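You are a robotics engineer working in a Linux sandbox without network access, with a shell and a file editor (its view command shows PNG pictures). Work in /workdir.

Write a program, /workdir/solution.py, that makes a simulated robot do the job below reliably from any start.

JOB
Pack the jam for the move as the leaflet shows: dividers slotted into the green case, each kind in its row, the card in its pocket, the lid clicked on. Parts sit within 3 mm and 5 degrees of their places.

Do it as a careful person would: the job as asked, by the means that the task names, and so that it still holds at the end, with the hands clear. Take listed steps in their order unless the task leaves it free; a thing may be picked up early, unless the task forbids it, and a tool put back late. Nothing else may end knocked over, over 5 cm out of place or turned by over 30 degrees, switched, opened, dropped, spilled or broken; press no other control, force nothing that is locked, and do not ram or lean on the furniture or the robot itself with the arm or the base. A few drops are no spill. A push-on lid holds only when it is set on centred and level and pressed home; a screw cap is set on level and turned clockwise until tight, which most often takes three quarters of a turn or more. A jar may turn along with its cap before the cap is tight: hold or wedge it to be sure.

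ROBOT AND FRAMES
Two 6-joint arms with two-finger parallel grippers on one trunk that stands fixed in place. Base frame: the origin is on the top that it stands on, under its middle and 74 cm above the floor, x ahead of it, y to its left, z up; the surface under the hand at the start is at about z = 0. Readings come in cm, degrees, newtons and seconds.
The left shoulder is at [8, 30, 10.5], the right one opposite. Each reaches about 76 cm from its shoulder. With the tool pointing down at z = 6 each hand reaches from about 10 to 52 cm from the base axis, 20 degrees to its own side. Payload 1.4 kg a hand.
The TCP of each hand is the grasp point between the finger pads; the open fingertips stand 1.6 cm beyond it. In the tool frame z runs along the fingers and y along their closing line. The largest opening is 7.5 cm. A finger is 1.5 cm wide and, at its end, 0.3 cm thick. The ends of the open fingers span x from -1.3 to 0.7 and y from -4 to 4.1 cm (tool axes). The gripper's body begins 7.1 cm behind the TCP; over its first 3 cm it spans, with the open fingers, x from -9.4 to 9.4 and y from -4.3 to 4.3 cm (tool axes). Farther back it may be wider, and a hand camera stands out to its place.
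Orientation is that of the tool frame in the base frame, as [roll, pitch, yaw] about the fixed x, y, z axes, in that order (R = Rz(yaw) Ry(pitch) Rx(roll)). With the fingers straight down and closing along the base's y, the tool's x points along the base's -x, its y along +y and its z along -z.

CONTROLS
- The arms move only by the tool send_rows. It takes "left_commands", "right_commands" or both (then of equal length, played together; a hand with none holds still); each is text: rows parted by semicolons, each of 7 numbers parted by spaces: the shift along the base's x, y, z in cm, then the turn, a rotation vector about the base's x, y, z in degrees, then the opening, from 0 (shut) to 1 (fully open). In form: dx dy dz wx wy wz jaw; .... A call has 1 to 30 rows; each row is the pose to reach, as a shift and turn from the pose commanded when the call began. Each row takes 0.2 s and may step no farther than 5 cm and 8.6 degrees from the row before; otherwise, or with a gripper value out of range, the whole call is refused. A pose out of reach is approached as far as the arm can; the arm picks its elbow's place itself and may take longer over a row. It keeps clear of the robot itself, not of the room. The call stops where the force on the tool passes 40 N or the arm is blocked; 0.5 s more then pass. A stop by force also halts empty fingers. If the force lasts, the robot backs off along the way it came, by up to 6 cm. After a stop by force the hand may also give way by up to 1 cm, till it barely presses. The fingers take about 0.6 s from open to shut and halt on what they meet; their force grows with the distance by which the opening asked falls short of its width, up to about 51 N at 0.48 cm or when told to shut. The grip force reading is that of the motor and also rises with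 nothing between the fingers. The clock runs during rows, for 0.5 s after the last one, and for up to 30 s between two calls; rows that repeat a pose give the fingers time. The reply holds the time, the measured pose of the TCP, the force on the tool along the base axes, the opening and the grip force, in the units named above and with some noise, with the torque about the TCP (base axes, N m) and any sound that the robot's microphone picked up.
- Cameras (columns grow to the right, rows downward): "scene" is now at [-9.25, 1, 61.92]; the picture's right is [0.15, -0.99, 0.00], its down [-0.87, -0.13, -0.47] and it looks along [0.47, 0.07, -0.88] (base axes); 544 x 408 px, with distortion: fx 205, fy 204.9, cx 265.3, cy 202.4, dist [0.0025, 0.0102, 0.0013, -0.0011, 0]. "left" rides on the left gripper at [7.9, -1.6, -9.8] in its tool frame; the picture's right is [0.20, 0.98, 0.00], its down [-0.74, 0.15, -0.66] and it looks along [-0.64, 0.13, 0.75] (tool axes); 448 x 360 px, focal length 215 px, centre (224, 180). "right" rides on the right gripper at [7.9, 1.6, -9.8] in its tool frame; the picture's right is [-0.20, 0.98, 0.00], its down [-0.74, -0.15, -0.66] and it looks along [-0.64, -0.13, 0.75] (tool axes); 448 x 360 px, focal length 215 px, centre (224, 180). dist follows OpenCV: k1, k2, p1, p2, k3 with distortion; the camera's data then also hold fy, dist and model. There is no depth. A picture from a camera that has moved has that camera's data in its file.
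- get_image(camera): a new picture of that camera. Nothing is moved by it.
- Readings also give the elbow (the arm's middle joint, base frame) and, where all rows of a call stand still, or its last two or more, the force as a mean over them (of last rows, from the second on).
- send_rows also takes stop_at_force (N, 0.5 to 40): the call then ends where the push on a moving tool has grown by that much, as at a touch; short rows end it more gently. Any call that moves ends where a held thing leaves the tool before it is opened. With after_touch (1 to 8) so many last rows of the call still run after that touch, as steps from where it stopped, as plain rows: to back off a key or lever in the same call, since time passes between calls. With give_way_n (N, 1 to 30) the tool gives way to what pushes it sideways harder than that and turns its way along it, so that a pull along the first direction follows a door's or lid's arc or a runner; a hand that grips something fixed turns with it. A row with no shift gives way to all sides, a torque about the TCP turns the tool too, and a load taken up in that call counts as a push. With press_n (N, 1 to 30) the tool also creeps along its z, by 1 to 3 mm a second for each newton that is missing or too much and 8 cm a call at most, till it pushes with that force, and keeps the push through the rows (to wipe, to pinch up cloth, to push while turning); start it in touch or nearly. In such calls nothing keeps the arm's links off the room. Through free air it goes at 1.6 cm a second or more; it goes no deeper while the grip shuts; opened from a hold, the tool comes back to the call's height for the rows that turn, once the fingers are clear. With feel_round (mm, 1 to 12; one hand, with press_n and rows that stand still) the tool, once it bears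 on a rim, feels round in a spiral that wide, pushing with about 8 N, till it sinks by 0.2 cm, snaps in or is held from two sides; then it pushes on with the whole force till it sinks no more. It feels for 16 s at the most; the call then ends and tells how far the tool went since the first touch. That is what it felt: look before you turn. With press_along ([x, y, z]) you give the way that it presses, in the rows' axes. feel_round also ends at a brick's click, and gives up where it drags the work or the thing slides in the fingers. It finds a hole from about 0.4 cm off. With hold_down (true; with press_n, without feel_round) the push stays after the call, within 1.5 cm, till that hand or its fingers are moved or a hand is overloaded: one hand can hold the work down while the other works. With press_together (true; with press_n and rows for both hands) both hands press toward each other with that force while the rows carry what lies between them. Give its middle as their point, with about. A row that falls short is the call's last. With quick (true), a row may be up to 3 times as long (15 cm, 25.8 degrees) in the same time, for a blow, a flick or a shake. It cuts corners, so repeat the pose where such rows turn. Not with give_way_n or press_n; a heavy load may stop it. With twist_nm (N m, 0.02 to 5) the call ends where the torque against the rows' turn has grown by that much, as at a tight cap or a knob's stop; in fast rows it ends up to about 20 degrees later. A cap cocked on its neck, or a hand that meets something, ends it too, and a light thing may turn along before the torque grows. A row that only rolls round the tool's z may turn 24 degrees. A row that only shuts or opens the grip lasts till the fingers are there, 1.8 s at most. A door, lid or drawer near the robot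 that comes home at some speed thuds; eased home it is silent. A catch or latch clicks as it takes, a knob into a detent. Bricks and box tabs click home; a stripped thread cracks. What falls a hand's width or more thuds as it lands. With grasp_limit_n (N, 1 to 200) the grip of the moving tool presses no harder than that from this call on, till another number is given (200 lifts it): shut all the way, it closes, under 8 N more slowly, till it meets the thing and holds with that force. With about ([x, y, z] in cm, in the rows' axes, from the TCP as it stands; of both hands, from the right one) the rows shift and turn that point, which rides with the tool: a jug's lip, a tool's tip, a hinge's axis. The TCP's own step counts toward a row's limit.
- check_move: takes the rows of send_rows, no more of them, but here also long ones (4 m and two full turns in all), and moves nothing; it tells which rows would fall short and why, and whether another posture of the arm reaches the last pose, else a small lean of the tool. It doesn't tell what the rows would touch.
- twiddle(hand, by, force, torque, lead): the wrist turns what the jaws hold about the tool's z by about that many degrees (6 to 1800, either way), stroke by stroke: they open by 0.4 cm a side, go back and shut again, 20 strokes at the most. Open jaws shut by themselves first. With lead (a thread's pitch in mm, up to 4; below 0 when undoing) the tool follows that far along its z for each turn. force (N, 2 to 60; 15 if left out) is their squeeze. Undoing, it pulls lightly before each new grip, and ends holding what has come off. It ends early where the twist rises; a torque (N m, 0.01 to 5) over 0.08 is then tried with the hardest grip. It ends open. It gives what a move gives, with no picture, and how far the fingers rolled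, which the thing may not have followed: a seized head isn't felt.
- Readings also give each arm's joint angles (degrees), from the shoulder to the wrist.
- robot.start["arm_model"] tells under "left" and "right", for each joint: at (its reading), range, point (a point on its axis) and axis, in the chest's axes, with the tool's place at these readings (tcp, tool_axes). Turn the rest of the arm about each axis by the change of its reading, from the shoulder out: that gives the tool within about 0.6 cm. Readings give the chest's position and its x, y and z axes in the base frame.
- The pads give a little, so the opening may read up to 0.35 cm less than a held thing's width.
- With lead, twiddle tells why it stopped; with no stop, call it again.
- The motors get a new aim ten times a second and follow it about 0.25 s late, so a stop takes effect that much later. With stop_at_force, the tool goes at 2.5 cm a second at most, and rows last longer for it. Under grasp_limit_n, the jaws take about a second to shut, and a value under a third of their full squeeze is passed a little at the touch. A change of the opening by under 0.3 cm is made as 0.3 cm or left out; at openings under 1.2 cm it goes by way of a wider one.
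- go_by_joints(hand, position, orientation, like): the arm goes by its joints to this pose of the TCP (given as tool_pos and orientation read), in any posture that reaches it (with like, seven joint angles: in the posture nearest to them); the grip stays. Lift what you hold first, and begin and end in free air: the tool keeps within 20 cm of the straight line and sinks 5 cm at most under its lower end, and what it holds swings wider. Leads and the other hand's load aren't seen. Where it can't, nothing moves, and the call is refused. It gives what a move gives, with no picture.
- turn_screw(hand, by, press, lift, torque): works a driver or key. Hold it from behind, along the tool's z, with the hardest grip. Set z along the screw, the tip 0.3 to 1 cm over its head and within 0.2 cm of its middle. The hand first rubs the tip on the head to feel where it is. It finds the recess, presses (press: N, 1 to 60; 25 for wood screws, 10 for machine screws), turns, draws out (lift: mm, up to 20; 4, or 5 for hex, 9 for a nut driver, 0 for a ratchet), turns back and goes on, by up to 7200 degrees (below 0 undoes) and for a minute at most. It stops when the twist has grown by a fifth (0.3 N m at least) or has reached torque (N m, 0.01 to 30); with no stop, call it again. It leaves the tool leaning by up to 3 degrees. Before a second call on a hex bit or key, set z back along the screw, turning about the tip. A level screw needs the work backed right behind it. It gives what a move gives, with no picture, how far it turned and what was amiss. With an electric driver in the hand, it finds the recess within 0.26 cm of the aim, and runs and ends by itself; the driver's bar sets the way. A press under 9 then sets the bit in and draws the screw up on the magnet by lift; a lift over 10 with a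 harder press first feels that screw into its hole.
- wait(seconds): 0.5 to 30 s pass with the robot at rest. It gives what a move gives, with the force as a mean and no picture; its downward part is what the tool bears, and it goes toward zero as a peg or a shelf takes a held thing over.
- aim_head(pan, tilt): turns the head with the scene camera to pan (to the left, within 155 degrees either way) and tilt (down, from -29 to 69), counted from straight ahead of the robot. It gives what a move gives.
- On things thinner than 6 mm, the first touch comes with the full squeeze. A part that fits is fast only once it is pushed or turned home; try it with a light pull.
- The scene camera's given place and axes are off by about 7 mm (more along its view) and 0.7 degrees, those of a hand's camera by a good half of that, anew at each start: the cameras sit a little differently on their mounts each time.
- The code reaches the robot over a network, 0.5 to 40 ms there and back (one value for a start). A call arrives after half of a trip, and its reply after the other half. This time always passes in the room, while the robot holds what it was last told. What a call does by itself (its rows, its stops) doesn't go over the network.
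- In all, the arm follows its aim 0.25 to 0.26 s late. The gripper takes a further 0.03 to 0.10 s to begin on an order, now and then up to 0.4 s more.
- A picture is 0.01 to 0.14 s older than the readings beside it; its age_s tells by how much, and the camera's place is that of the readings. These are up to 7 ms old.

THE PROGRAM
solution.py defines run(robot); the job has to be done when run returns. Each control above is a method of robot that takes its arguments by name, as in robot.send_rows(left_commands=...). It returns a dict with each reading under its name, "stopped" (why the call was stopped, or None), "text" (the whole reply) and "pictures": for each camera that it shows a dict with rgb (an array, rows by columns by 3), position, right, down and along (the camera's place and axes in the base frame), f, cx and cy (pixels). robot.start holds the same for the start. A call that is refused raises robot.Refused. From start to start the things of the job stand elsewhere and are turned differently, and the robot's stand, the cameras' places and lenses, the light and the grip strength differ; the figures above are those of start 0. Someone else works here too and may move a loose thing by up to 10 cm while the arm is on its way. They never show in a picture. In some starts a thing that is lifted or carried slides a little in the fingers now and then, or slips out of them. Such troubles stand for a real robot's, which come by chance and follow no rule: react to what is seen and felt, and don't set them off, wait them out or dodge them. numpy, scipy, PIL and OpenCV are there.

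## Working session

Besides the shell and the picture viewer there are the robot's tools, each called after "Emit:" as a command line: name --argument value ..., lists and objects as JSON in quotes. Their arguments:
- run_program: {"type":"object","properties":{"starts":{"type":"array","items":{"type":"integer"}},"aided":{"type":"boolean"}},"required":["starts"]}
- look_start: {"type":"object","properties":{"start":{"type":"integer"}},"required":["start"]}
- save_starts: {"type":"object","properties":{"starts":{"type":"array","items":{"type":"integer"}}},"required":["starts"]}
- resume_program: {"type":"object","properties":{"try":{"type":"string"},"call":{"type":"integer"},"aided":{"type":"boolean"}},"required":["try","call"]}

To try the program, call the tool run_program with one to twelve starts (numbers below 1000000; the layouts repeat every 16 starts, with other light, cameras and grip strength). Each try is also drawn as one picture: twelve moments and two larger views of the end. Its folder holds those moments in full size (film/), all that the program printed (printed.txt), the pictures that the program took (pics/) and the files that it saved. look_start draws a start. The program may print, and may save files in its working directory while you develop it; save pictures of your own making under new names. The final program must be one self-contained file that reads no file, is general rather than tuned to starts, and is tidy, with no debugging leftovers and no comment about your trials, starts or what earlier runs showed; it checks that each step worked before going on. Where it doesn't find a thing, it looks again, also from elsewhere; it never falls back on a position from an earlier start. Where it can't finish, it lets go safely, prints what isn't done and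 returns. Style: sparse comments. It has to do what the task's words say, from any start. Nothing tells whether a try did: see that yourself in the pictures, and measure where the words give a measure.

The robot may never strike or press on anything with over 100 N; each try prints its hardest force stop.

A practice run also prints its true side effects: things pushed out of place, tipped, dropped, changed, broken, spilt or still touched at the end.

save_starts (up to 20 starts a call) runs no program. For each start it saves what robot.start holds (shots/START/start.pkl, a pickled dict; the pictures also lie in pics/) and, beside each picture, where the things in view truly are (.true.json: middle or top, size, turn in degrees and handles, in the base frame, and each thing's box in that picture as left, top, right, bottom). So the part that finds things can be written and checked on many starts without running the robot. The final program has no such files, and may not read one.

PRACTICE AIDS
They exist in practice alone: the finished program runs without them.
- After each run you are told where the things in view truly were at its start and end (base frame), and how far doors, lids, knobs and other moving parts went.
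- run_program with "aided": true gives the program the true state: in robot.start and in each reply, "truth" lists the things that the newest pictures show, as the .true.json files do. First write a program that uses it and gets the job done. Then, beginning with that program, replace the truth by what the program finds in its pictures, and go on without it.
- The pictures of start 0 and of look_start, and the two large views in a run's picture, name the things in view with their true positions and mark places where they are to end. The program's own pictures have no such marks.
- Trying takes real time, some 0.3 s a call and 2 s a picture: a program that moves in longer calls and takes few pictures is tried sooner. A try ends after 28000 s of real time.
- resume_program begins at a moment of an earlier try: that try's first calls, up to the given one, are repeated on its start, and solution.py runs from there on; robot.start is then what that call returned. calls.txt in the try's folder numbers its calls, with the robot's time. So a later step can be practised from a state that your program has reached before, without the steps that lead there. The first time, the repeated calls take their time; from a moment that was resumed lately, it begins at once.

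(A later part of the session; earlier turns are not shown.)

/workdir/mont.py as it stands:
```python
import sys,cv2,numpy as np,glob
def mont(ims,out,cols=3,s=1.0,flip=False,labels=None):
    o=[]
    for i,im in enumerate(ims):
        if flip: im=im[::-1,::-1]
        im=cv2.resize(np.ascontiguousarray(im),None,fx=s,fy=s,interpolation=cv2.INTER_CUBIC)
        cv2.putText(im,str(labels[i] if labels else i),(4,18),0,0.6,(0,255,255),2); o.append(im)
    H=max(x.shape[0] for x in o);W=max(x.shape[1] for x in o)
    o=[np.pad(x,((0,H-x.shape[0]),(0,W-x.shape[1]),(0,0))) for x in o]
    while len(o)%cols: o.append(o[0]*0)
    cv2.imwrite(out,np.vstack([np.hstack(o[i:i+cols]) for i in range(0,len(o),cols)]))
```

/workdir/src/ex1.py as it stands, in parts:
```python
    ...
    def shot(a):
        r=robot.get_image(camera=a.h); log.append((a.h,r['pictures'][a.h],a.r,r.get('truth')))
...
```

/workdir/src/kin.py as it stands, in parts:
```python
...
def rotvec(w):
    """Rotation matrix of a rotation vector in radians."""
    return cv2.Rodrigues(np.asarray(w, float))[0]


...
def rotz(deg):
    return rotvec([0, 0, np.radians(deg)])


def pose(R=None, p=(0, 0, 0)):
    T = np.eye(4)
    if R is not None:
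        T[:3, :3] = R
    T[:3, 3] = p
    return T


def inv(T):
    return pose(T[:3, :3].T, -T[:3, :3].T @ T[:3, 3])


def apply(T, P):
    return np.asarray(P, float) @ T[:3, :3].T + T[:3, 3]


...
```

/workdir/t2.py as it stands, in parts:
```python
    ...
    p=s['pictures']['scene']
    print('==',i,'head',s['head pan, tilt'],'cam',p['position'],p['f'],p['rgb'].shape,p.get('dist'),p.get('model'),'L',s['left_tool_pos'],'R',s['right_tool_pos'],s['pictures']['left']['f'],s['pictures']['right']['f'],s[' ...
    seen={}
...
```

View /workdir/v/a.png

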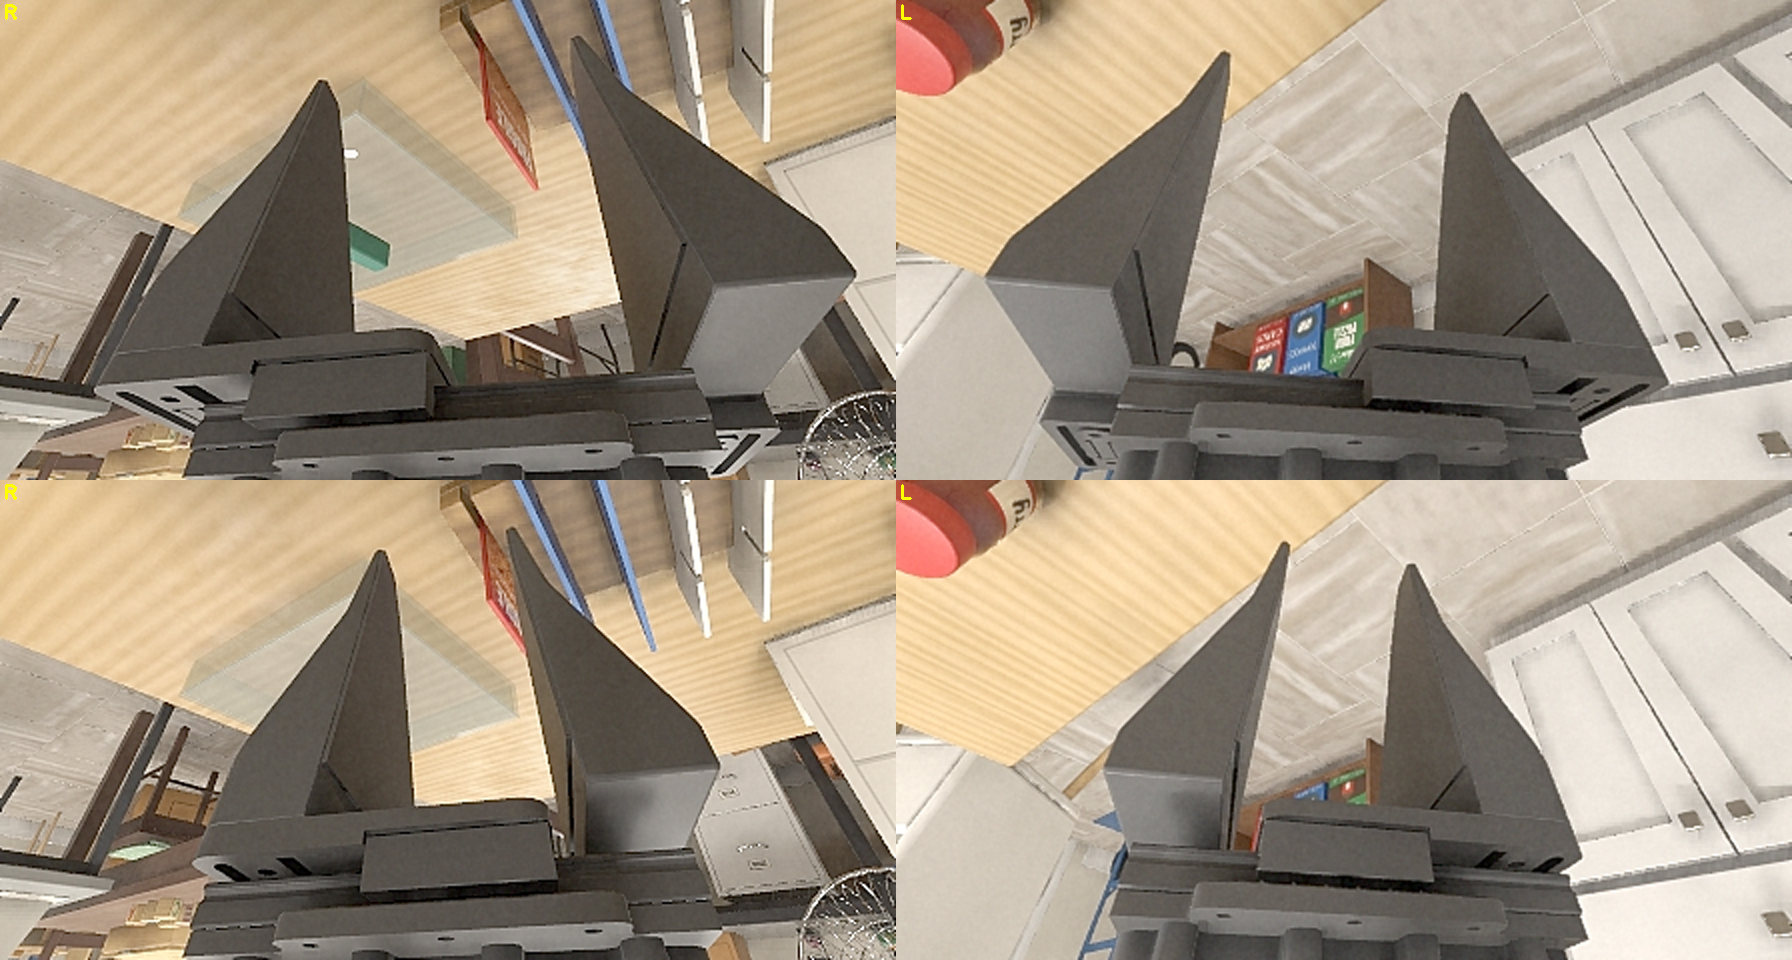

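View /workdir/v/b.png

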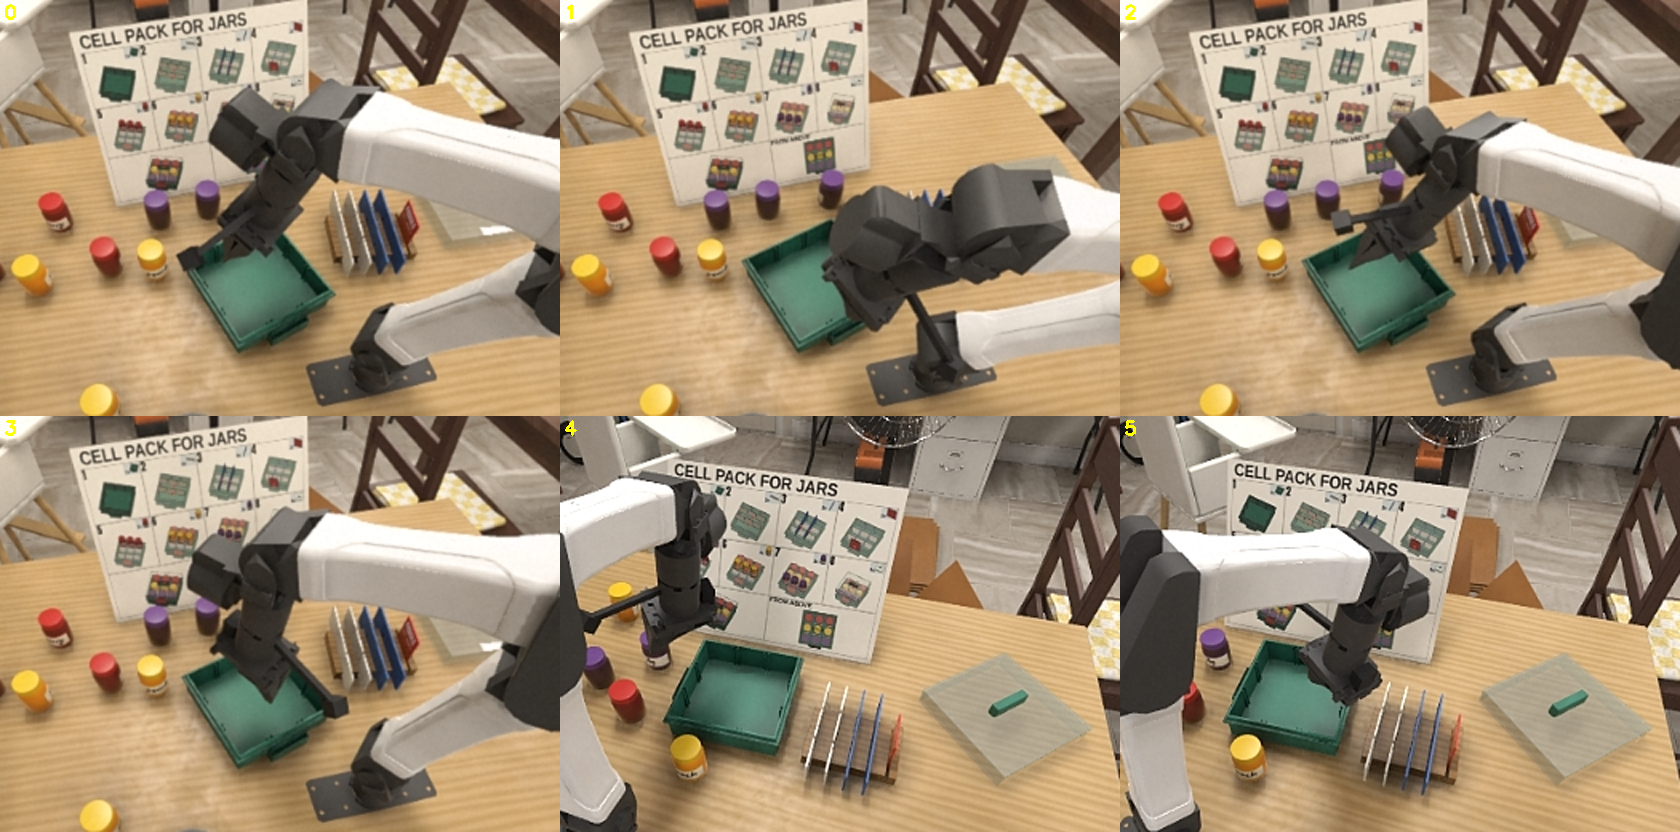

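```bash
cd /workdir; cat > src/vis.py <<'E'


# ---------------------------------------------------------------- pictures

def ramp(x, lo, hi):
    return np.clip((x - lo) / (hi - lo), 0, 1)


def shares(c):
    s = c.sum(-1) + 12
    return c[..., 0] / s, c[..., 1] / s, c[..., 2] / s, s / 3


def green(c):
    r, g, b, _ = shares(c)
    return ramp(g - r, 0.0, 0.06) * ramp(g - b, -0.02, 0.015)


def blue(c):
    r, g, b, _ = shares(c)
    return ramp(b - r, 0.02, 0.12) * ramp(g - r, -0.01, 0.03) * ramp(b - g, 0.0, 0.04)


def red(c):
    r, g, b, _ = shares(c)
    return ramp(r - g, 0.12, 0.24) * ramp((g - b) / (np.abs(r - b) + 0.02), 0.4, 0.22)


def yellow(c):
    r, g, b, _ = shares(c)
    return ramp(g - b, 0.15, 0.25) * ramp(r - g, -0.06, -0.01)


def purple(c):
    r, g, b, _ = shares(c)
    return ramp(b - g, 0.01, 0.08) * ramp(r - g, -0.01, 0.025)


def white(c):
    r, g, b, v = shares(c)
    return ramp(np.maximum(np.abs(r - b), 1.5 * np.abs(r - g)), 0.15, 0.06) * ramp(v, 45, 85)


def bright(c):
    return np.log(c.mean(-1) + 8)


def dark(c):
    return ramp(c.max(-1), 150, 60)


class Picture:
    def __init__(self, shot):
        self.rgb = shot['rgb'].astype(np.float32)
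        self.f = np.array([shot['f'], shot.get('fy', shot['f'])])
        self.c = np.array([shot['cx'], shot['cy']]) - 0.5
        self.dist = np.array(shot.get('dist', np.zeros(5)), float)
        R = Rot.from_matrix(np.c_[shot['right'], shot['down'], shot['along']]).as_matrix()
        self.T = pose(R, shot['position'])
        self.size = np.array(self.rgb.shape[1::-1])
        self.hidden = np.zeros(self.rgb.shape[:2], np.uint8)

    def distort(self, xy):
        if not self.dist.any():
            return xy
        k1, k2, p1, p2, k3 = self.dist[:5]
        x, y = xy[..., 0], xy[..., 1]
        r2 = np.minimum(x * x + y * y, 6)
        g = 1 + r2 * (k1 + r2 * (k2 + r2 * k3))
        return np.stack([x * g + 2 * p1 * x * y + p2 * (r2 + 2 * x * x),
                         y * g + 2 * p2 * x * y + p1 * (r2 + 2 * y * y)], -1)

    def project(self, P):
        """Pixels of points given in the camera's frame."""
        return self.distort(P[..., :2] / np.maximum(P[..., 2:], 0.3)) * self.f + self.c

    def rays(self, uv):
        want = (np.asarray(uv, float) - self.c) / self.f
        xy = want
        for _ in range(8 if self.dist.any() else 0):
            xy = xy + want - self.distort(xy)
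        return np.concatenate([xy, np.ones(xy.shape[:-1] + (1,))], -1)

    def on_plane(self, uv, z):
        d = self.rays(uv) @ self.T[:3, :3].T
        return self.T[:3, 3] + d * ((z - self.T[2, 3]) / np.minimum(d[..., 2:], -1e-3))

    def sample(self, uv, image=None):
        image = self.rgb if image is None else image
        m = uv.reshape(len(uv), -1, 2).astype(np.float32)
        out = cv2.remap(image, m, None, cv2.INTER_LINEAR, borderMode=cv2.BORDER_REPLICATE)
        return out.reshape(uv.shape[:-1] + image.shape[2:])

    def shows(self, uv, border=2):
        ok = ((uv >= border) & (uv <= self.size - 1 - border)).all(-1)
        ij = np.clip(np.rint(uv), 0, self.size - 1).astype(int)
        return ok & (self.hidden[ij[..., 1], ij[..., 0]] == 0)

    def edges(self, uv, normal, key, reach):
        """Distance along each normal to where `key` drops, and how clear that drop is."""
        if not len(uv):
            return np.zeros(0), np.zeros(0)
        s = np.arange(-np.ceil(reach) - 4, np.ceil(reach) + 4.1, 0.5)
        line = uv[:, None] + s[:, None] * normal[:, None]
        side = normal[:, None, ::-1] * [1, -1]
        profile = sum(self.sample(line + t * side) for t in (-1, 0, 1)) / 3
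        m = key(profile)
        n, i = len(s) - 16, np.arange(len(uv))
        drop = sum(m[:, 8 - k:8 - k + n] - m[:, 8 + k:8 + k + n] for k in (1, 2, 3, 4)) / 4
        seen = self.shows(line, 0)
        drop = drop * (seen[:, 4:4 + n] & seen[:, 12:12 + n])
        k = np.argmax(drop * (1 - 0.5 * (s[8:-8] / np.ceil(reach)) ** 2), 1)
        strength, k = drop[i, k], k + 8
        # The place itself comes from the colour's slope, which blur does not shift.
        window = profile[i[:, None], k[:, None] + np.arange(-8, 9)]
        change = window[:, 3:6].mean(1) - window[:, 11:14].mean(1)
        level = np.einsum('nsc,nc->ns', window, change)
        slope = np.maximum(level[:, :-2] - level[:, 2:], 0)
        at, x = np.zeros(len(uv)), np.arange(-7, 8) * 0.5
        for _ in range(4):
            w = slope ** 2 * np.exp(-0.5 * ((x - at[:, None]) / 1.2) ** 2) + 1e-9
            at = (w * x).sum(1) / w.sum(1)
        return s[k] + at, strength * (np.abs(at) < 2)


# ---------------------------------------------------------------- models made of boxes

class Body:
    """Axis-aligned boxes (x0, x1, y0, y1, z0, z1) of one colour."""

    def __init__(self, boxes, key=None, spacing=0.5):
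        b = np.array(boxes, float)
        self.lo, self.hi, self.key = b[:, 0::2], b[:, 1::2], key
        points, ways = [], []
        for lo, hi in zip(self.lo, self.hi):
            for a in range(3):
                u, v = (a + 1) % 3, (a + 2) % 3
                n = int((hi[a] - lo[a]) / spacing)
                for pu in (lo[u], hi[u]):
                    for pv in (lo[v], hi[v]):
                        p = np.empty((n, 3))
                        p[:, u], p[:, v] = pu, pv
                        p[:, a] = lo[a] + (np.arange(n) + 0.5) / max(n, 1) * (hi[a] - lo[a])
                        points.append(p)
                        ways.append(np.tile(np.eye(3)[a], (n, 1)))
        self.points, self.ways = np.vstack(points), np.vstack(ways)

    def cast(self, T, rays):
        """Depth and face axis that camera rays meet; T is the body's pose in the camera."""
        o, d = inv(T)[:3, 3], rays @ T[:3, :3]
        d = np.where(np.abs(d) < 1e-9, 1e-9, d)[:, None]
        a, b = (self.lo - o) / d, (self.hi - o) / d
        near = np.minimum(a, b)
        t = near.max(2)
        t = np.where((t < np.maximum(a, b).min(2)) & (t > 0), t, np.inf)
        i, k = np.arange(len(rays)), t.argmin(1)
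        return t[i, k], near[i, k].argmax(1)

    def outline(self, pic, T, others=(), creases=False):
        """Visible edge points as (key, points, picture normals pointing out of the key)."""
        P = apply(T, self.points)
        uv = pic.project(P)
        ok = (P[:, 2] > 2) & pic.shows(uv)
        P, uv, points = P[ok], uv[ok], self.points[ok]
        t = pic.project(P + 0.05 * self.ways[ok] @ T[:3, :3].T) - uv
        length = np.linalg.norm(t, axis=1)
        n = t[:, ::-1] * [1, -1] / (length[:, None] + 1e-9)
        ok = length > 0.2 * 0.05 * pic.f[0] / P[:, 2]
        ok &= self.cast(T, P / P[:, 2:])[0] > P[:, 2] - 0.03 if len(P) else ok
        P, uv, points, n = P[ok], uv[ok], points[ok], n[ok]
        if not len(P):
            return []
        depth, face = zip(*[self.cast(T, pic.rays(uv + s * n)) for s in (-1.6, -0.1, 0.1, 1.6)])
        hit, free = np.isfinite(depth), np.ones(len(P), bool)
        for other, To in others:
            for s in (-2, 2):
                d = other.cast(To, pic.rays(uv + s * n))[0]
                free &= d > (P[:, 2] if other.key is not self.key else 1e9)
        out = hit[1] & ~hit[2] & ~hit[3]
        back = hit[2] & ~hit[1] & ~hit[0]
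        groups = [(self.key, out, back)]
        if creases:
            top = (np.array(face) == 2) & (np.abs(np.array(depth) - P[:, 2]) < 0.8)
            wall = hit & (np.array(face) != 2)
            groups.append((bright, top[0] & top[1] & wall[2] & wall[3],
                           top[3] & top[2] & wall[1] & wall[0]))
        return [(key, points[(a | b) & free], np.where(a[:, None], n, -n)[(a | b) & free])
                for key, a, b in groups]


def fit(pic, outlines, place, sigma, reaches=(8, 4, 2, 2), x=None):
    """Fits parameters x (zero on average, spread sigma) so that outlines meet the picture's edges.

    outlines(x) lists (key, points, normals, tag); place(x, points, tag) puts points in the camera.
    Returns x, the share of points that agree, their number and the covariance of x.
    """
    sigma = np.asarray(sigma, float)
    x = np.zeros(len(sigma)) if x is None else np.array(x, float)
    for reach in reaches:
        groups = [g for g in outlines(x) if len(g[1])]
        if not groups:
            return x, 0.0, 0, np.diag(sigma ** 2)
        normal = np.vstack([g[2] for g in groups])

        def across(x):
            uv = np.vstack([pic.project(place(x, g[1], g[3])) for g in groups])
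            return (uv * normal).sum(1)

        found = [pic.edges(pic.project(place(x, p, tag)), n, key, reach) for key, p, n, tag in groups]
        want = across(x) + np.concatenate([f[0] for f in found])
        trust = ramp(np.concatenate([f[1] for f in found]), 0.08, 0.3)
        for scale in (1, 0.5, 0.25, 0.2):
            now = across(x)
            J = np.stack([(across(x + d) - now) / 1e-3 for d in np.diag(sigma * 1e-3)], 1)
            r, c = want - now, max(scale * reach, 0.5)
            w = trust / (1 + (r / c) ** 2) ** 2 / max(0.8, 0.3 * reach) ** 2
            H = J.T @ (w[:, None] * J) + np.eye(len(x))
            x = x + sigma * np.linalg.solve(H, J.T @ (w * r) - x / sigma)
    good = (trust > 0.3) & (np.abs(want - across(x)) < 1.0)
    return x, good.mean(), int(good.sum()), np.linalg.inv(H) * np.outer(sigma, sigma)


def twist(x):
    """Small motion from a shift in cm and a rotation vector in degrees."""
    return pose(rotvec(np.radians(x[3:6])), x[:3])
E
cat > dev.py <<'E'
import pickle, json, glob, sys, numpy as np, cv2
from mont import mont
np.set_printoptions(precision=2,suppress=True,linewidth=170)
def load(*names):
    g={}
    exec(compile(''.join(open(f'/workdir/src/{n}.py').read() for n in names),'src','exec'),g)
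    return g
def gam(x,g=0.7): return (255*(np.clip(x,0,255)/255.)**g).astype(np.uint8)
def canvas(pic,s=2): return cv2.resize(gam(pic.rgb[:,:,::-1]),None,fx=s,fy=s,interpolation=cv2.INTER_CUBIC)
def dots(im,uv,col,s=2,r=1):
    for p in np.asarray(uv).reshape(-1,2):
        if np.abs(p).max()<5000: cv2.circle(im,tuple(np.rint(((p+0.5)*s-0.5)*16).astype(int)),int(r*16),col,-1,cv2.LINE_AA,4)
E
cat > t4.py <<'E'
from dev import *
globals().update(load('kin','vis'))
def mk(a=9.1,b=8.7,z0=4.0,z1=4.4,pw=3.6,pz=3.0,pb=0.0,L=9.6,H=5.2,py=10.8):
    return [(-a,a,b,a,0,H),(-a,a,-a,-b,0,H),(b,a,-a,a,0,H),(-a,-b,-a,a,0,H),(-a,a,-a,a,0,0.4),
      (-L,L,a,L,z0,z1),(-L,L,-L,-a,z0,z1),(a,L,-L,L,z0,z1),(-L,-a,-L,L,z0,z1),(-pw,pw,-py,-a,pb,pz)]
def case_true(tr):
    t=[t for t in tr if t['name']=='jam case'][0]
    R=rotz(t['yaw']); return pose(R,np.r_[t['centre'][:2],0]+R@[0,0.6,0])
def gripmask(pic):
    m=((pic.rgb.max(2)<110)&(green(pic.rgb)<0.3)).astype(np.uint8); m[:135]=0
    m=cv2.morphologyEx(m,cv2.MORPH_OPEN,np.ones((3,3)))
    pic.hidden[290:]=1
    cv2.fillPoly(pic.hidden,[np.array([[210,135],[238,135],[310,260],[310,300],[138,300],[138,260]])],1)
if __name__=='__main__':
    body=Body(mk(),green); ims=[]
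    D=pickle.load(open('runs/005_start5/log.pkl','rb')); C=case_true(D['start']['truth'])
    for l in [l for l in D['log'] if l['tag']=='case']:
        pic=Picture(l['pic']); gripmask(pic)
        Tx=lambda x: inv(pic.T@twist(x))@C
        x,sh,n,cov=fit(pic,lambda x:[g+(0,) for g in body.outline(pic,Tx(x))],lambda x,p,t:apply(Tx(x),p),[1.5]*3+[4]*3,(30,20,10,5,3,2))
        print(x,round(sh,2),n)
        im=canvas(pic)
        for k,p,nn in body.outline(pic,Tx(x),creases=True): dots(im,pic.project(apply(Tx(x),p)),(0,0,255) if k is green else (255,0,0))
        ims.append(im[:600])
    mont(ims[:6],'v/a.png',2,1)
E
python3 t4.py
```

```text
[-0.43 -0.94 -0.63 -1.52  6.46  1.95] 0.83 96
[-0.91 -1.79 -1.13 -2.92  7.74  0.61] 0.95 189
[-1.1  -0.79  0.05  0.12  6.11 -1.67] 0.98 110
[ 0.58 -0.36  0.89 -5.38  1.45 -5.59] 0.89 93
[ 1.62  0.87  0.99 -4.78 -1.96 -4.11] 0.84 100
[-0.54 -0.01 -1.73  2.59  5.31  0.33] 0.84 161
[-1.31 -0.84 -0.04 -2.04  7.6  -0.31] 0.87 99
[ 0.08 -0.79  0.16 -3.74  6.25 -1.23] 0.78 58
[ 0.03  1.44  0.3  -1.87 -1.74 -6.43] 0.97 169
[-1.44 -0.85 -0.56  0.14  6.72 -0.18] 0.83 98
[-1.93 -0.88  0.09 -1.83  8.24 -1.29] 0.86 107
[ 1.24 -0.77 -0.52 -5.33  5.3   1.23] 0.67 120
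[-2.01 -0.5  -0.86  1.73  6.42 -1.48] 0.9 98
[-1.5  -0.43 -0.38 -0.68  7.66  0.45] 0.87 100
[-1.1  -0.6   0.05 -1.65  6.48 -0.38] 0.71 56
[ 0.34 -1.41  0.05 -4.68  5.84  1.01] 0.79 103
[ 0.11 -1.42 -0.05 -5.21  5.72 -1.46] 0.78 91
[-1.45 -0.33 -0.65  1.23  6.03 -1.91] 0.94 111
[ 0.26 -0.69 -0.01 -6.41  4.57 -1.42] 0.96 88
[ 1.13 -0.96  0.73 -6.59  2.3  -2.69] 0.84 89
[ 1.71  0.21  0.76 -6.06 -0.03 -2.91] 0.88 80
[-0.88 -0.98 -0.51 -2.5   7.38  0.06] 0.95 62
[-1.05 -0.51 -0.62  0.99  5.9  -1.35] 0.97 111
[ 0.99 -1.27  0.49 -5.87  3.75 -1.29] 0.95 162
[-0.36  1.65  0.93 -1.35 -2.23 -6.76] 0.97 95
[ 0.61 -0.21  0.39 -5.32  5.07 -1.9 ] 0.96 79
```

View /workdir/v/a.png

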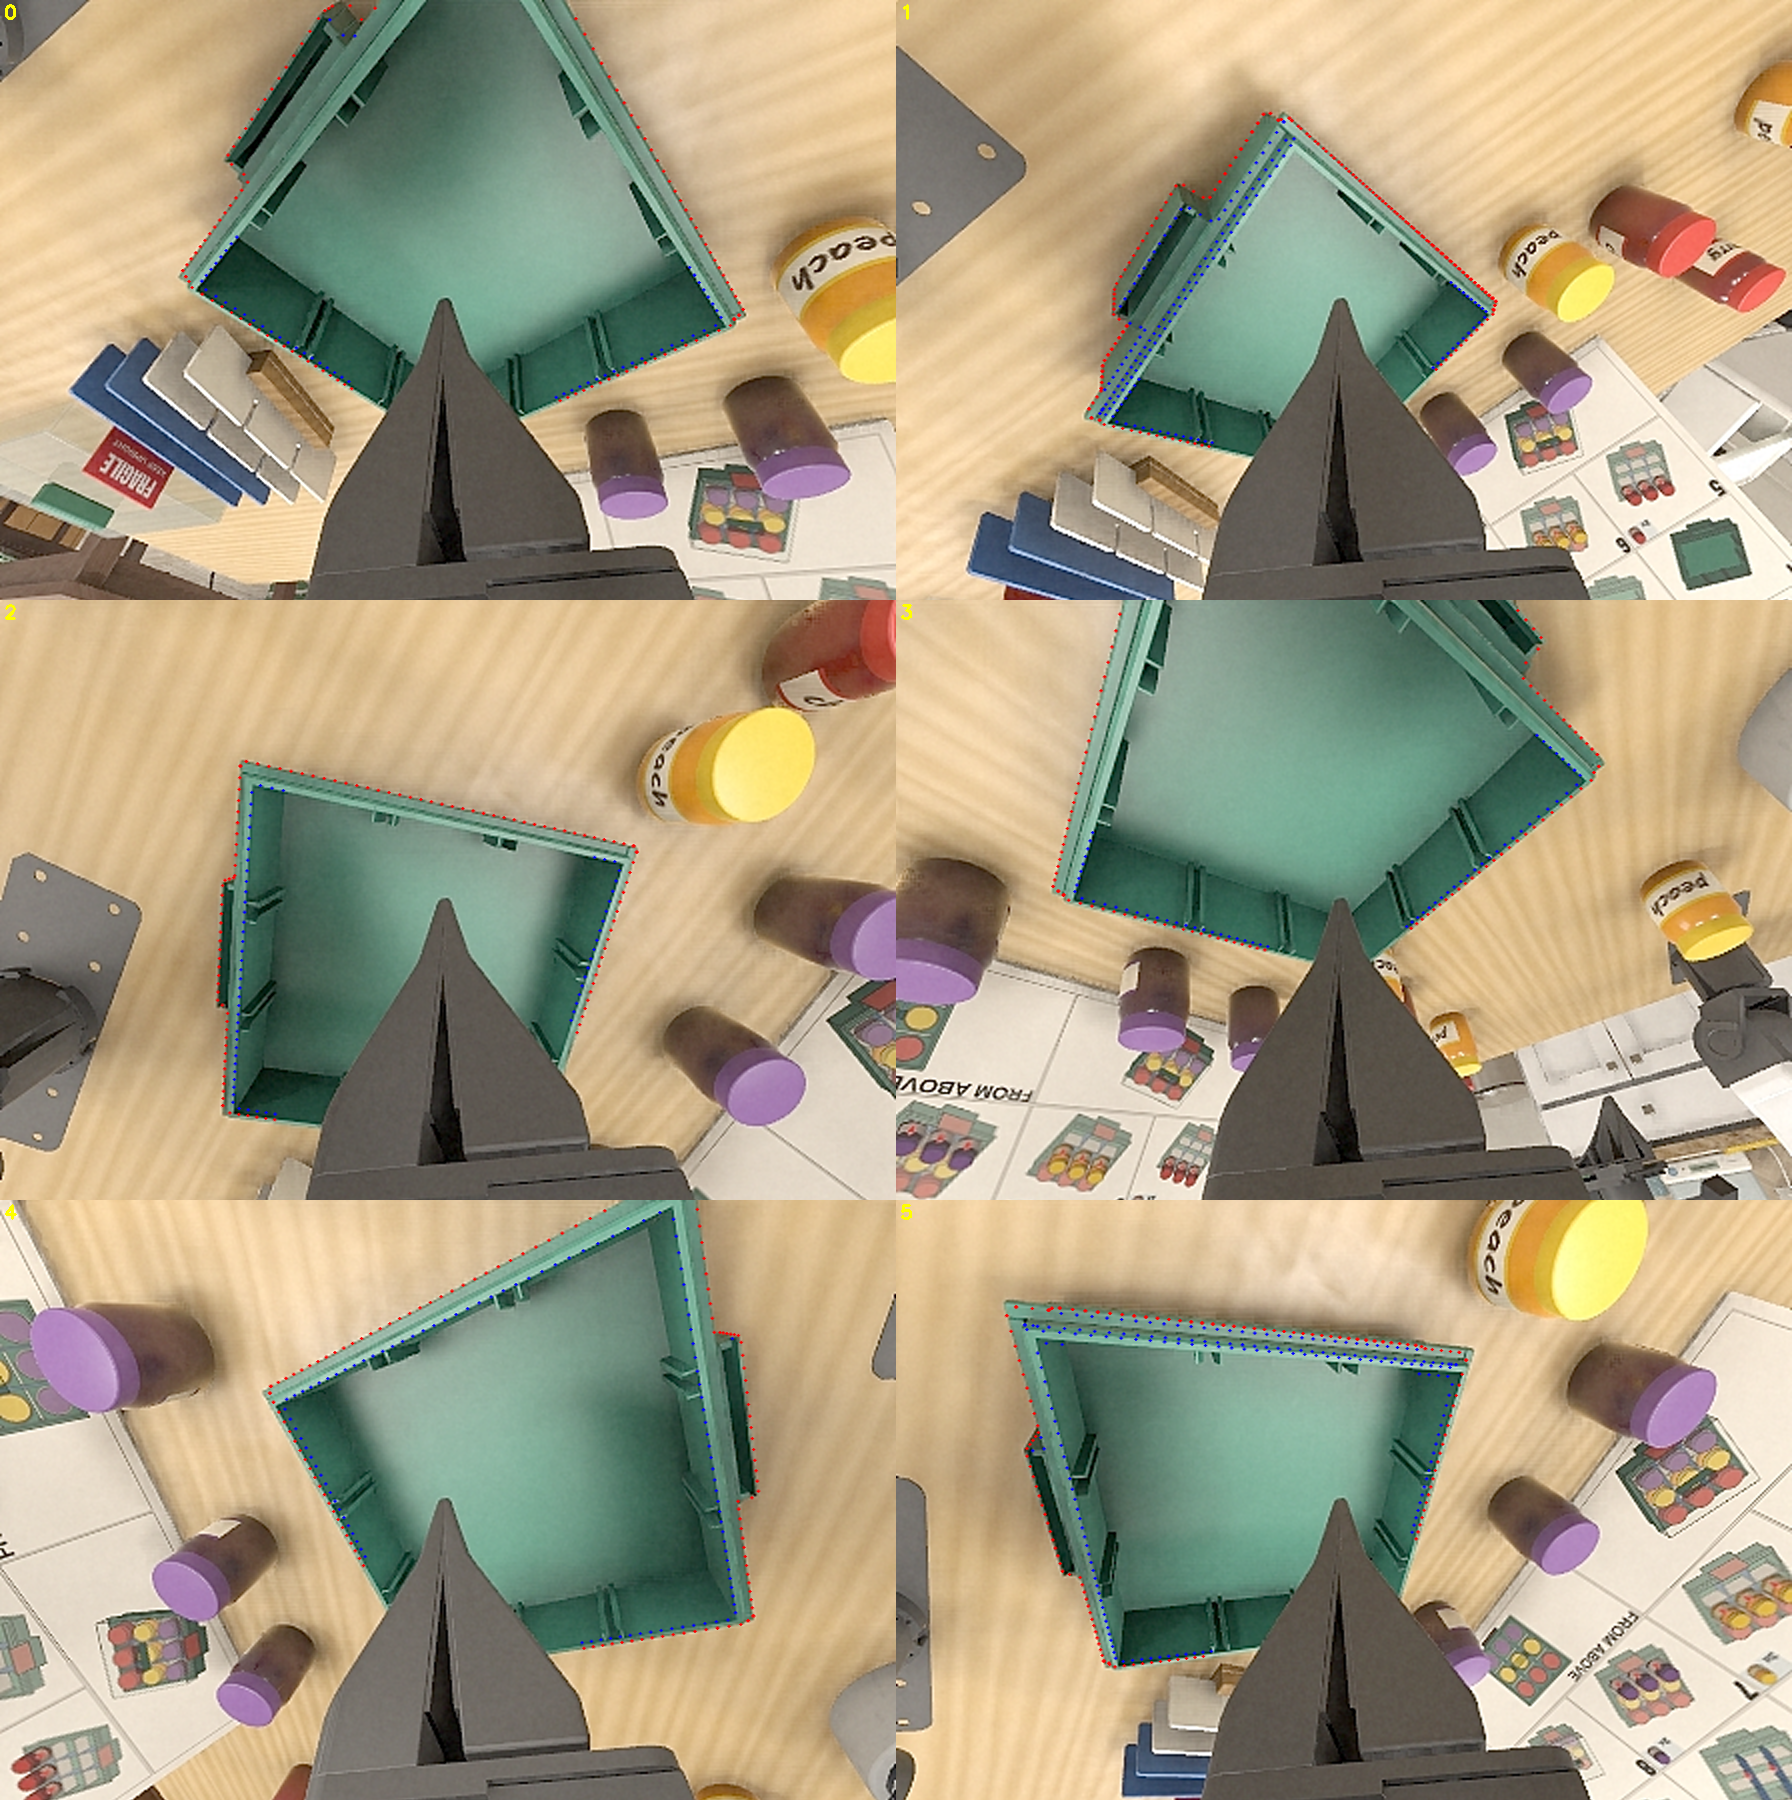

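```bash
cd /workdir; cat > t5.py <<'E'
from t4 import *
par=dict(a=9.1,b=8.7,z0=4.0,z1=4.4,pw=3.6,pz=3.0,pb=0.01,L=9.6,H=5.2,py=10.8)
free=['a','b','z0','z1','pw','pz','pb','py','L']; names=list(par)
views=[]
for s in (5,0,7,9):
    D=pickle.load(open(f'runs/005_start{s}/log.pkl','rb')); C=case_true(D['start']['truth'])
    for l in D['log']:
        if l['tag'] in('case','play'):
            pic=Picture(l['pic']); gripmask(pic); views.append(dict(s=s,pic=pic,C=C,l=l,x=np.zeros(6)))
for it in range(6):
    body=Body(mk(**par),green); H=np.zeros((len(free)+2,)*2); g=np.zeros(len(free)+2); rs=[]
    for v in views:
        if v['l']['tag']=='play' and it<5: continue
        pic=v['pic']; Tx=lambda x: inv(pic.T@twist(x))@v['C']
        new=not v['x'].any()
        if new: v['x']=fit(pic,lambda x:[g+(0,) for g in body.outline(pic,Tx(x))],lambda x,p,t:apply(Tx(x),p),[1.5]*3+[4]*3,(30,20,10,5,3))[0]
        x,sh,n,cov=fit(pic,lambda x:[g+(0,) for g in body.outline(pic,Tx(x),creases=True)],lambda x,p,t:apply(Tx(x),p),[3]*3+[8]*3,(2,2),v['x'])
        v.update(x=x,sh=sh,n=n,cov=cov,T=Tx(x))
        if sh<0.6 or v['l']['tag']=='play': continue
        A=[];r=[];w=[]
        for key,p,nn in body.outline(pic,Tx(x),creases=True):
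            if not len(p): continue
            f=lambda x,p:(pic.project(apply(Tx(x),p))*nn).sum(1)
            uv=pic.project(apply(Tx(x),p))
            d,st=pic.edges(uv,nn,key,2); f0=f(x,p)
            J=[(f(x+e*1e-3,p)-f0)/1e-3 for e in np.eye(6)]
            for k in free:
                m=(np.abs(np.abs(p)-par[k])<1e-9)*np.sign(p)
                J.append((f(x,p+m*1e-3)-f0)/1e-3)
            J.append(np.ones(len(p))*(key is green)); J.append(np.ones(len(p))*(key is not green))
            A.append(np.array(J).T); r.append(d); w.append(ramp(st,0.08,0.3)/(1+(d/0.7)**2))
        A=np.vstack(A);r=np.concatenate(r);w=np.concatenate(w); rs.append(r[w>0.3])
        M=A.T@(w[:,None]*A); b=A.T@(w*r); K=np.linalg.solve(M[:6,:6]+np.eye(6)*0.01,M[:6,6:])
        H+=M[6:,6:]-M[6:,:6]@K; g+=b[6:]-K.T@b[:6]
    H[len(free)-1,len(free)-1]+=1e9
    H[-1,-1]+=1e9
    d=np.linalg.solve(H+np.eye(len(H)),g)
    for k,e in zip(free,d): par[k]+=e
    print({k:round(float(x),3) for k,x in par.items()},'bias',d[-2:],'rms',np.concatenate(rs).std())
print(np.sqrt(np.diag(np.linalg.inv(H+np.eye(len(H)))))*0.3)
pickle.dump([dict(s=v['s'],tag=v['l']['tag'],hand=v['l']['hand'],r=v['l']['r'],q=v['l']['q'],Tc=v['pic'].T,C=v['C'],T=v['T'],sh=v['sh'],n=v['n'],cov=v['cov']) for v in views],open('fits.pkl','wb'))
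print(np.array([v['sh'] for v in views]))
E
time python3 t5.py
```

```text
{'a': 9.075, 'b': 8.664, 'z0': 3.915, 'z1': 4.399, 'pw': 3.621, 'pz': 2.942, 'pb': -0.119, 'L': 9.6, 'H': 5.2, 'py': 10.753} bias [-0.79 -0.  ] rms 0.3524377179299456
{'a': 9.062, 'b': 8.659, 'z0': 3.87, 'z1': 4.398, 'pw': 3.631, 'pz': 2.927, 'pb': -0.119, 'L': 9.6, 'H': 5.2, 'py': 10.738} bias [-0.75 -0.  ] rms 0.35434228769972553
{'a': 9.052, 'b': 8.663, 'z0': 3.838, 'z1': 4.391, 'pw': 3.632, 'pz': 2.922, 'pb': -0.119, 'L': 9.6, 'H': 5.2, 'py': 10.731} bias [-0.68 -0.  ] rms 0.35245545596341205
{'a': 9.041, 'b': 8.667, 'z0': 3.821, 'z1': 4.381, 'pw': 3.63, 'pz': 2.915, 'pb': -0.119, 'L': 9.6, 'H': 5.2, 'py': 10.726} bias [-0.61 -0.  ] rms 0.34557779544023226
{'a': 9.027, 'b': 8.673, 'z0': 3.814, 'z1': 4.371, 'pw': 3.626, 'pz': 2.911, 'pb': -0.119, 'L': 9.6, 'H': 5.2, 'py': 10.721} bias [-0.52 -0.  ] rms 0.33891915431737596
{'a': 9.014, 'b': 8.678, 'z0': 3.809, 'z1': 4.364, 'pw': 3.622, 'pz': 2.912, 'pb': -0.119, 'L': 9.6, 'H': 5.2, 'py': 10.715} bias [-0.45 -0.  ] rms 0.31966279394083624
[0.   0.   0.01 0.   0.   0.   0.3  0.   0.   0.01 0.  ]
[0.69 0.73 0.97 0.69 0.82 0.67 0.78 0.7  0.77 0.69 0.81 0.66 0.91 0.76 0.65 0.6  0.58 0.97 0.82 0.67 0.7  0.71 0.93 0.75 0.88 0.74 0.64 0.64 0.58 0.54 0.51 0.56 0.57
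 0.59 0.63 0.65 0.66 0.67 0.66 0.65 0.65 0.6  0.81 0.78 0.93 0.71 0.82 0.77 0.77 0.65 0.7  0.88 0.92 0.79 0.93 0.91 0.98 0.81 0.63 0.89 0.82 0.71 0.78 0.93 0.65 0.75
 0.64 0.75 0.66 0.6  0.62 0.61 0.6  0.61 0.63 0.63 0.64 0.68 0.68 0.68 0.68 0.67 0.64 0.61 0.85 0.7  0.57 0.95 0.94 0.77 0.74 0.9  0.9  0.8  0.79 0.94 0.99 0.7  0.68
 0.99 0.63 0.76 0.87 0.79 0.88 0.96 0.58 0.58 0.62 0.64 0.74 0.7  0.66 0.62 0.57 0.66 0.66 0.69 0.72 0.76 0.71 0.75 0.73 0.73 0.76 0.7  0.78 0.87 0.73 0.6  0.78 0.76
 0.72 0.89 0.99 0.78 0.93 0.97 0.82 0.79 0.7  0.78 0.56 0.97 0.79 0.69 0.77 0.81 0.66 0.8  0.61 0.75 0.76 0.73 0.67 0.6  0.61 0.64 0.66 0.71 0.75 0.75 0.75 0.75 0.76
 0.75 0.76 0.71]
real	0m21.700s
user	0m20.534s
sys	0m1.343s
```

```bash
cd /workdir; sed -i 's/    H\[-1,-1\]+=1e9/    H[-1,-1]+=1e9; H[-2,-2]+=1e9/; s/for it in range(6)/for it in range(10)/; s/it<5/it<9/; s/a=9.1,b=8.7,z0=4.0,z1=4.4,pw=3.6,pz=3.0,pb=0.01/a=9.0,b=8.7,z0=3.8,z1=4.2,pw=3.6,pz=2.9,pb=0.01/' t5.py; cat >> t5.py <<'E'
# rectified views
def rect(v,o,eu,ev,nu,nv,res=0.0125):
    u,w=np.meshgrid(np.arange(nu)*res,np.arange(nv)*res)
    P=np.array(o)+u[...,None]*eu+w[...,None]*ev
    im=gam(v['pic'].sample(v['pic'].project(apply(v['T'],P)))[:,:,::-1]).copy()
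    return im
vs=[v for v in views if v['s']==5 and v['l']['tag']=='case']
ims=[]
for k in (0,1,2,5,8,23):
    im=canvas(vs[k]['pic'],5)
    T=vs[k]['T'];pic=vs[k]['pic']
    for key,p,nn in body.outline(pic,T,creases=True): dots(im,pic.project(apply(T,p)),(0,0,255) if key is green else (255,0,0),5,1.5)
    c=(pic.project(apply(T,[0,-9.5,3.5]))*5).astype(int); c=np.clip(c,[300,380],[448*5-300,360*5-380])
    ims.append(im[c[1]-380:c[1]+380,c[0]-300:c[0]+300])
mont(ims,'v/a.png',3,1)
E
python3 t5.py | cut -c1-200 | head -13
```

```text
{'a': 8.991, 'b': 8.702, 'z0': 3.915, 'z1': 4.277, 'pw': 3.59, 'pz': 2.844, 'pb': 0.005, 'L': 9.6, 'H': 5.2, 'py': 10.75} bias [-0. -0.] rms 0.37090054346137447
{'a': 8.985, 'b': 8.708, 'z0': 3.944, 'z1': 4.313, 'pw': 3.586, 'pz': 2.83, 'pb': -0.003, 'L': 9.6, 'H': 5.2, 'py': 10.734} bias [-0. -0.] rms 0.312976528477558
{'a': 8.984, 'b': 8.712, 'z0': 3.95, 'z1': 4.326, 'pw': 3.584, 'pz': 2.828, 'pb': -0.003, 'L': 9.6, 'H': 5.2, 'py': 10.729} bias [-0. -0.] rms 0.30158513463756115
{'a': 8.982, 'b': 8.713, 'z0': 3.949, 'z1': 4.332, 'pw': 3.584, 'pz': 2.83, 'pb': -0.003, 'L': 9.6, 'H': 5.2, 'py': 10.728} bias [-0. -0.] rms 0.3009532654005027
{'a': 8.983, 'b': 8.714, 'z0': 3.947, 'z1': 4.334, 'pw': 3.585, 'pz': 2.835, 'pb': -0.003, 'L': 9.6, 'H': 5.2, 'py': 10.726} bias [-0. -0.] rms 0.3010692967707349
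{'a': 8.983, 'b': 8.715, 'z0': 3.945, 'z1': 4.335, 'pw': 3.586, 'pz': 2.835, 'pb': -0.003, 'L': 9.6, 'H': 5.2, 'py': 10.725} bias [-0. -0.] rms 0.3010180004568994
{'a': 8.983, 'b': 8.715, 'z0': 3.945, 'z1': 4.336, 'pw': 3.586, 'pz': 2.837, 'pb': -0.003, 'L': 9.6, 'H': 5.2, 'py': 10.725} bias [-0. -0.] rms 0.30178540248843455
{'a': 8.983, 'b': 8.715, 'z0': 3.944, 'z1': 4.335, 'pw': 3.586, 'pz': 2.836, 'pb': -0.003, 'L': 9.6, 'H': 5.2, 'py': 10.725} bias [-0. -0.] rms 0.29985950470851347
{'a': 8.983, 'b': 8.715, 'z0': 3.944, 'z1': 4.335, 'pw': 3.586, 'pz': 2.836, 'pb': -0.003, 'L': 9.6, 'H': 5.2, 'py': 10.725} bias [-0. -0.] rms 0.2991539560055662
{'a': 8.983, 'b': 8.715, 'z0': 3.943, 'z1': 4.335, 'pw': 3.586, 'pz': 2.836, 'pb': -0.003, 'L': 9.6, 'H': 5.2, 'py': 10.725} bias [-0. -0.] rms 0.2996348174636339
[0.   0.   0.01 0.   0.   0.   0.3  0.   0.   0.   0.  ]
[0.84 0.77 0.97 0.76 0.84 0.72 0.8  0.84 0.69 0.76 0.84 0.74 0.92 0.79 0.84 0.61 0.6  0.98 0.9  0.71 0.72 0.73 0.95 0.67 0.95 0.87 0.68 0.69 0.69 0.65 0.64 0.65 0.57
 0.68 0.69 0.69 0.7  0.7  0.71 0.7  0.69 0.69 0.82 0.78 0.94 0.67 0.86 0.79 0.79 0.7  0.7  0.89 0.97 0.72 0.93 0.92 1.   0.84 0.7  0.91 0.8  0.84 0.83 0.99 0.7  0.78
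```

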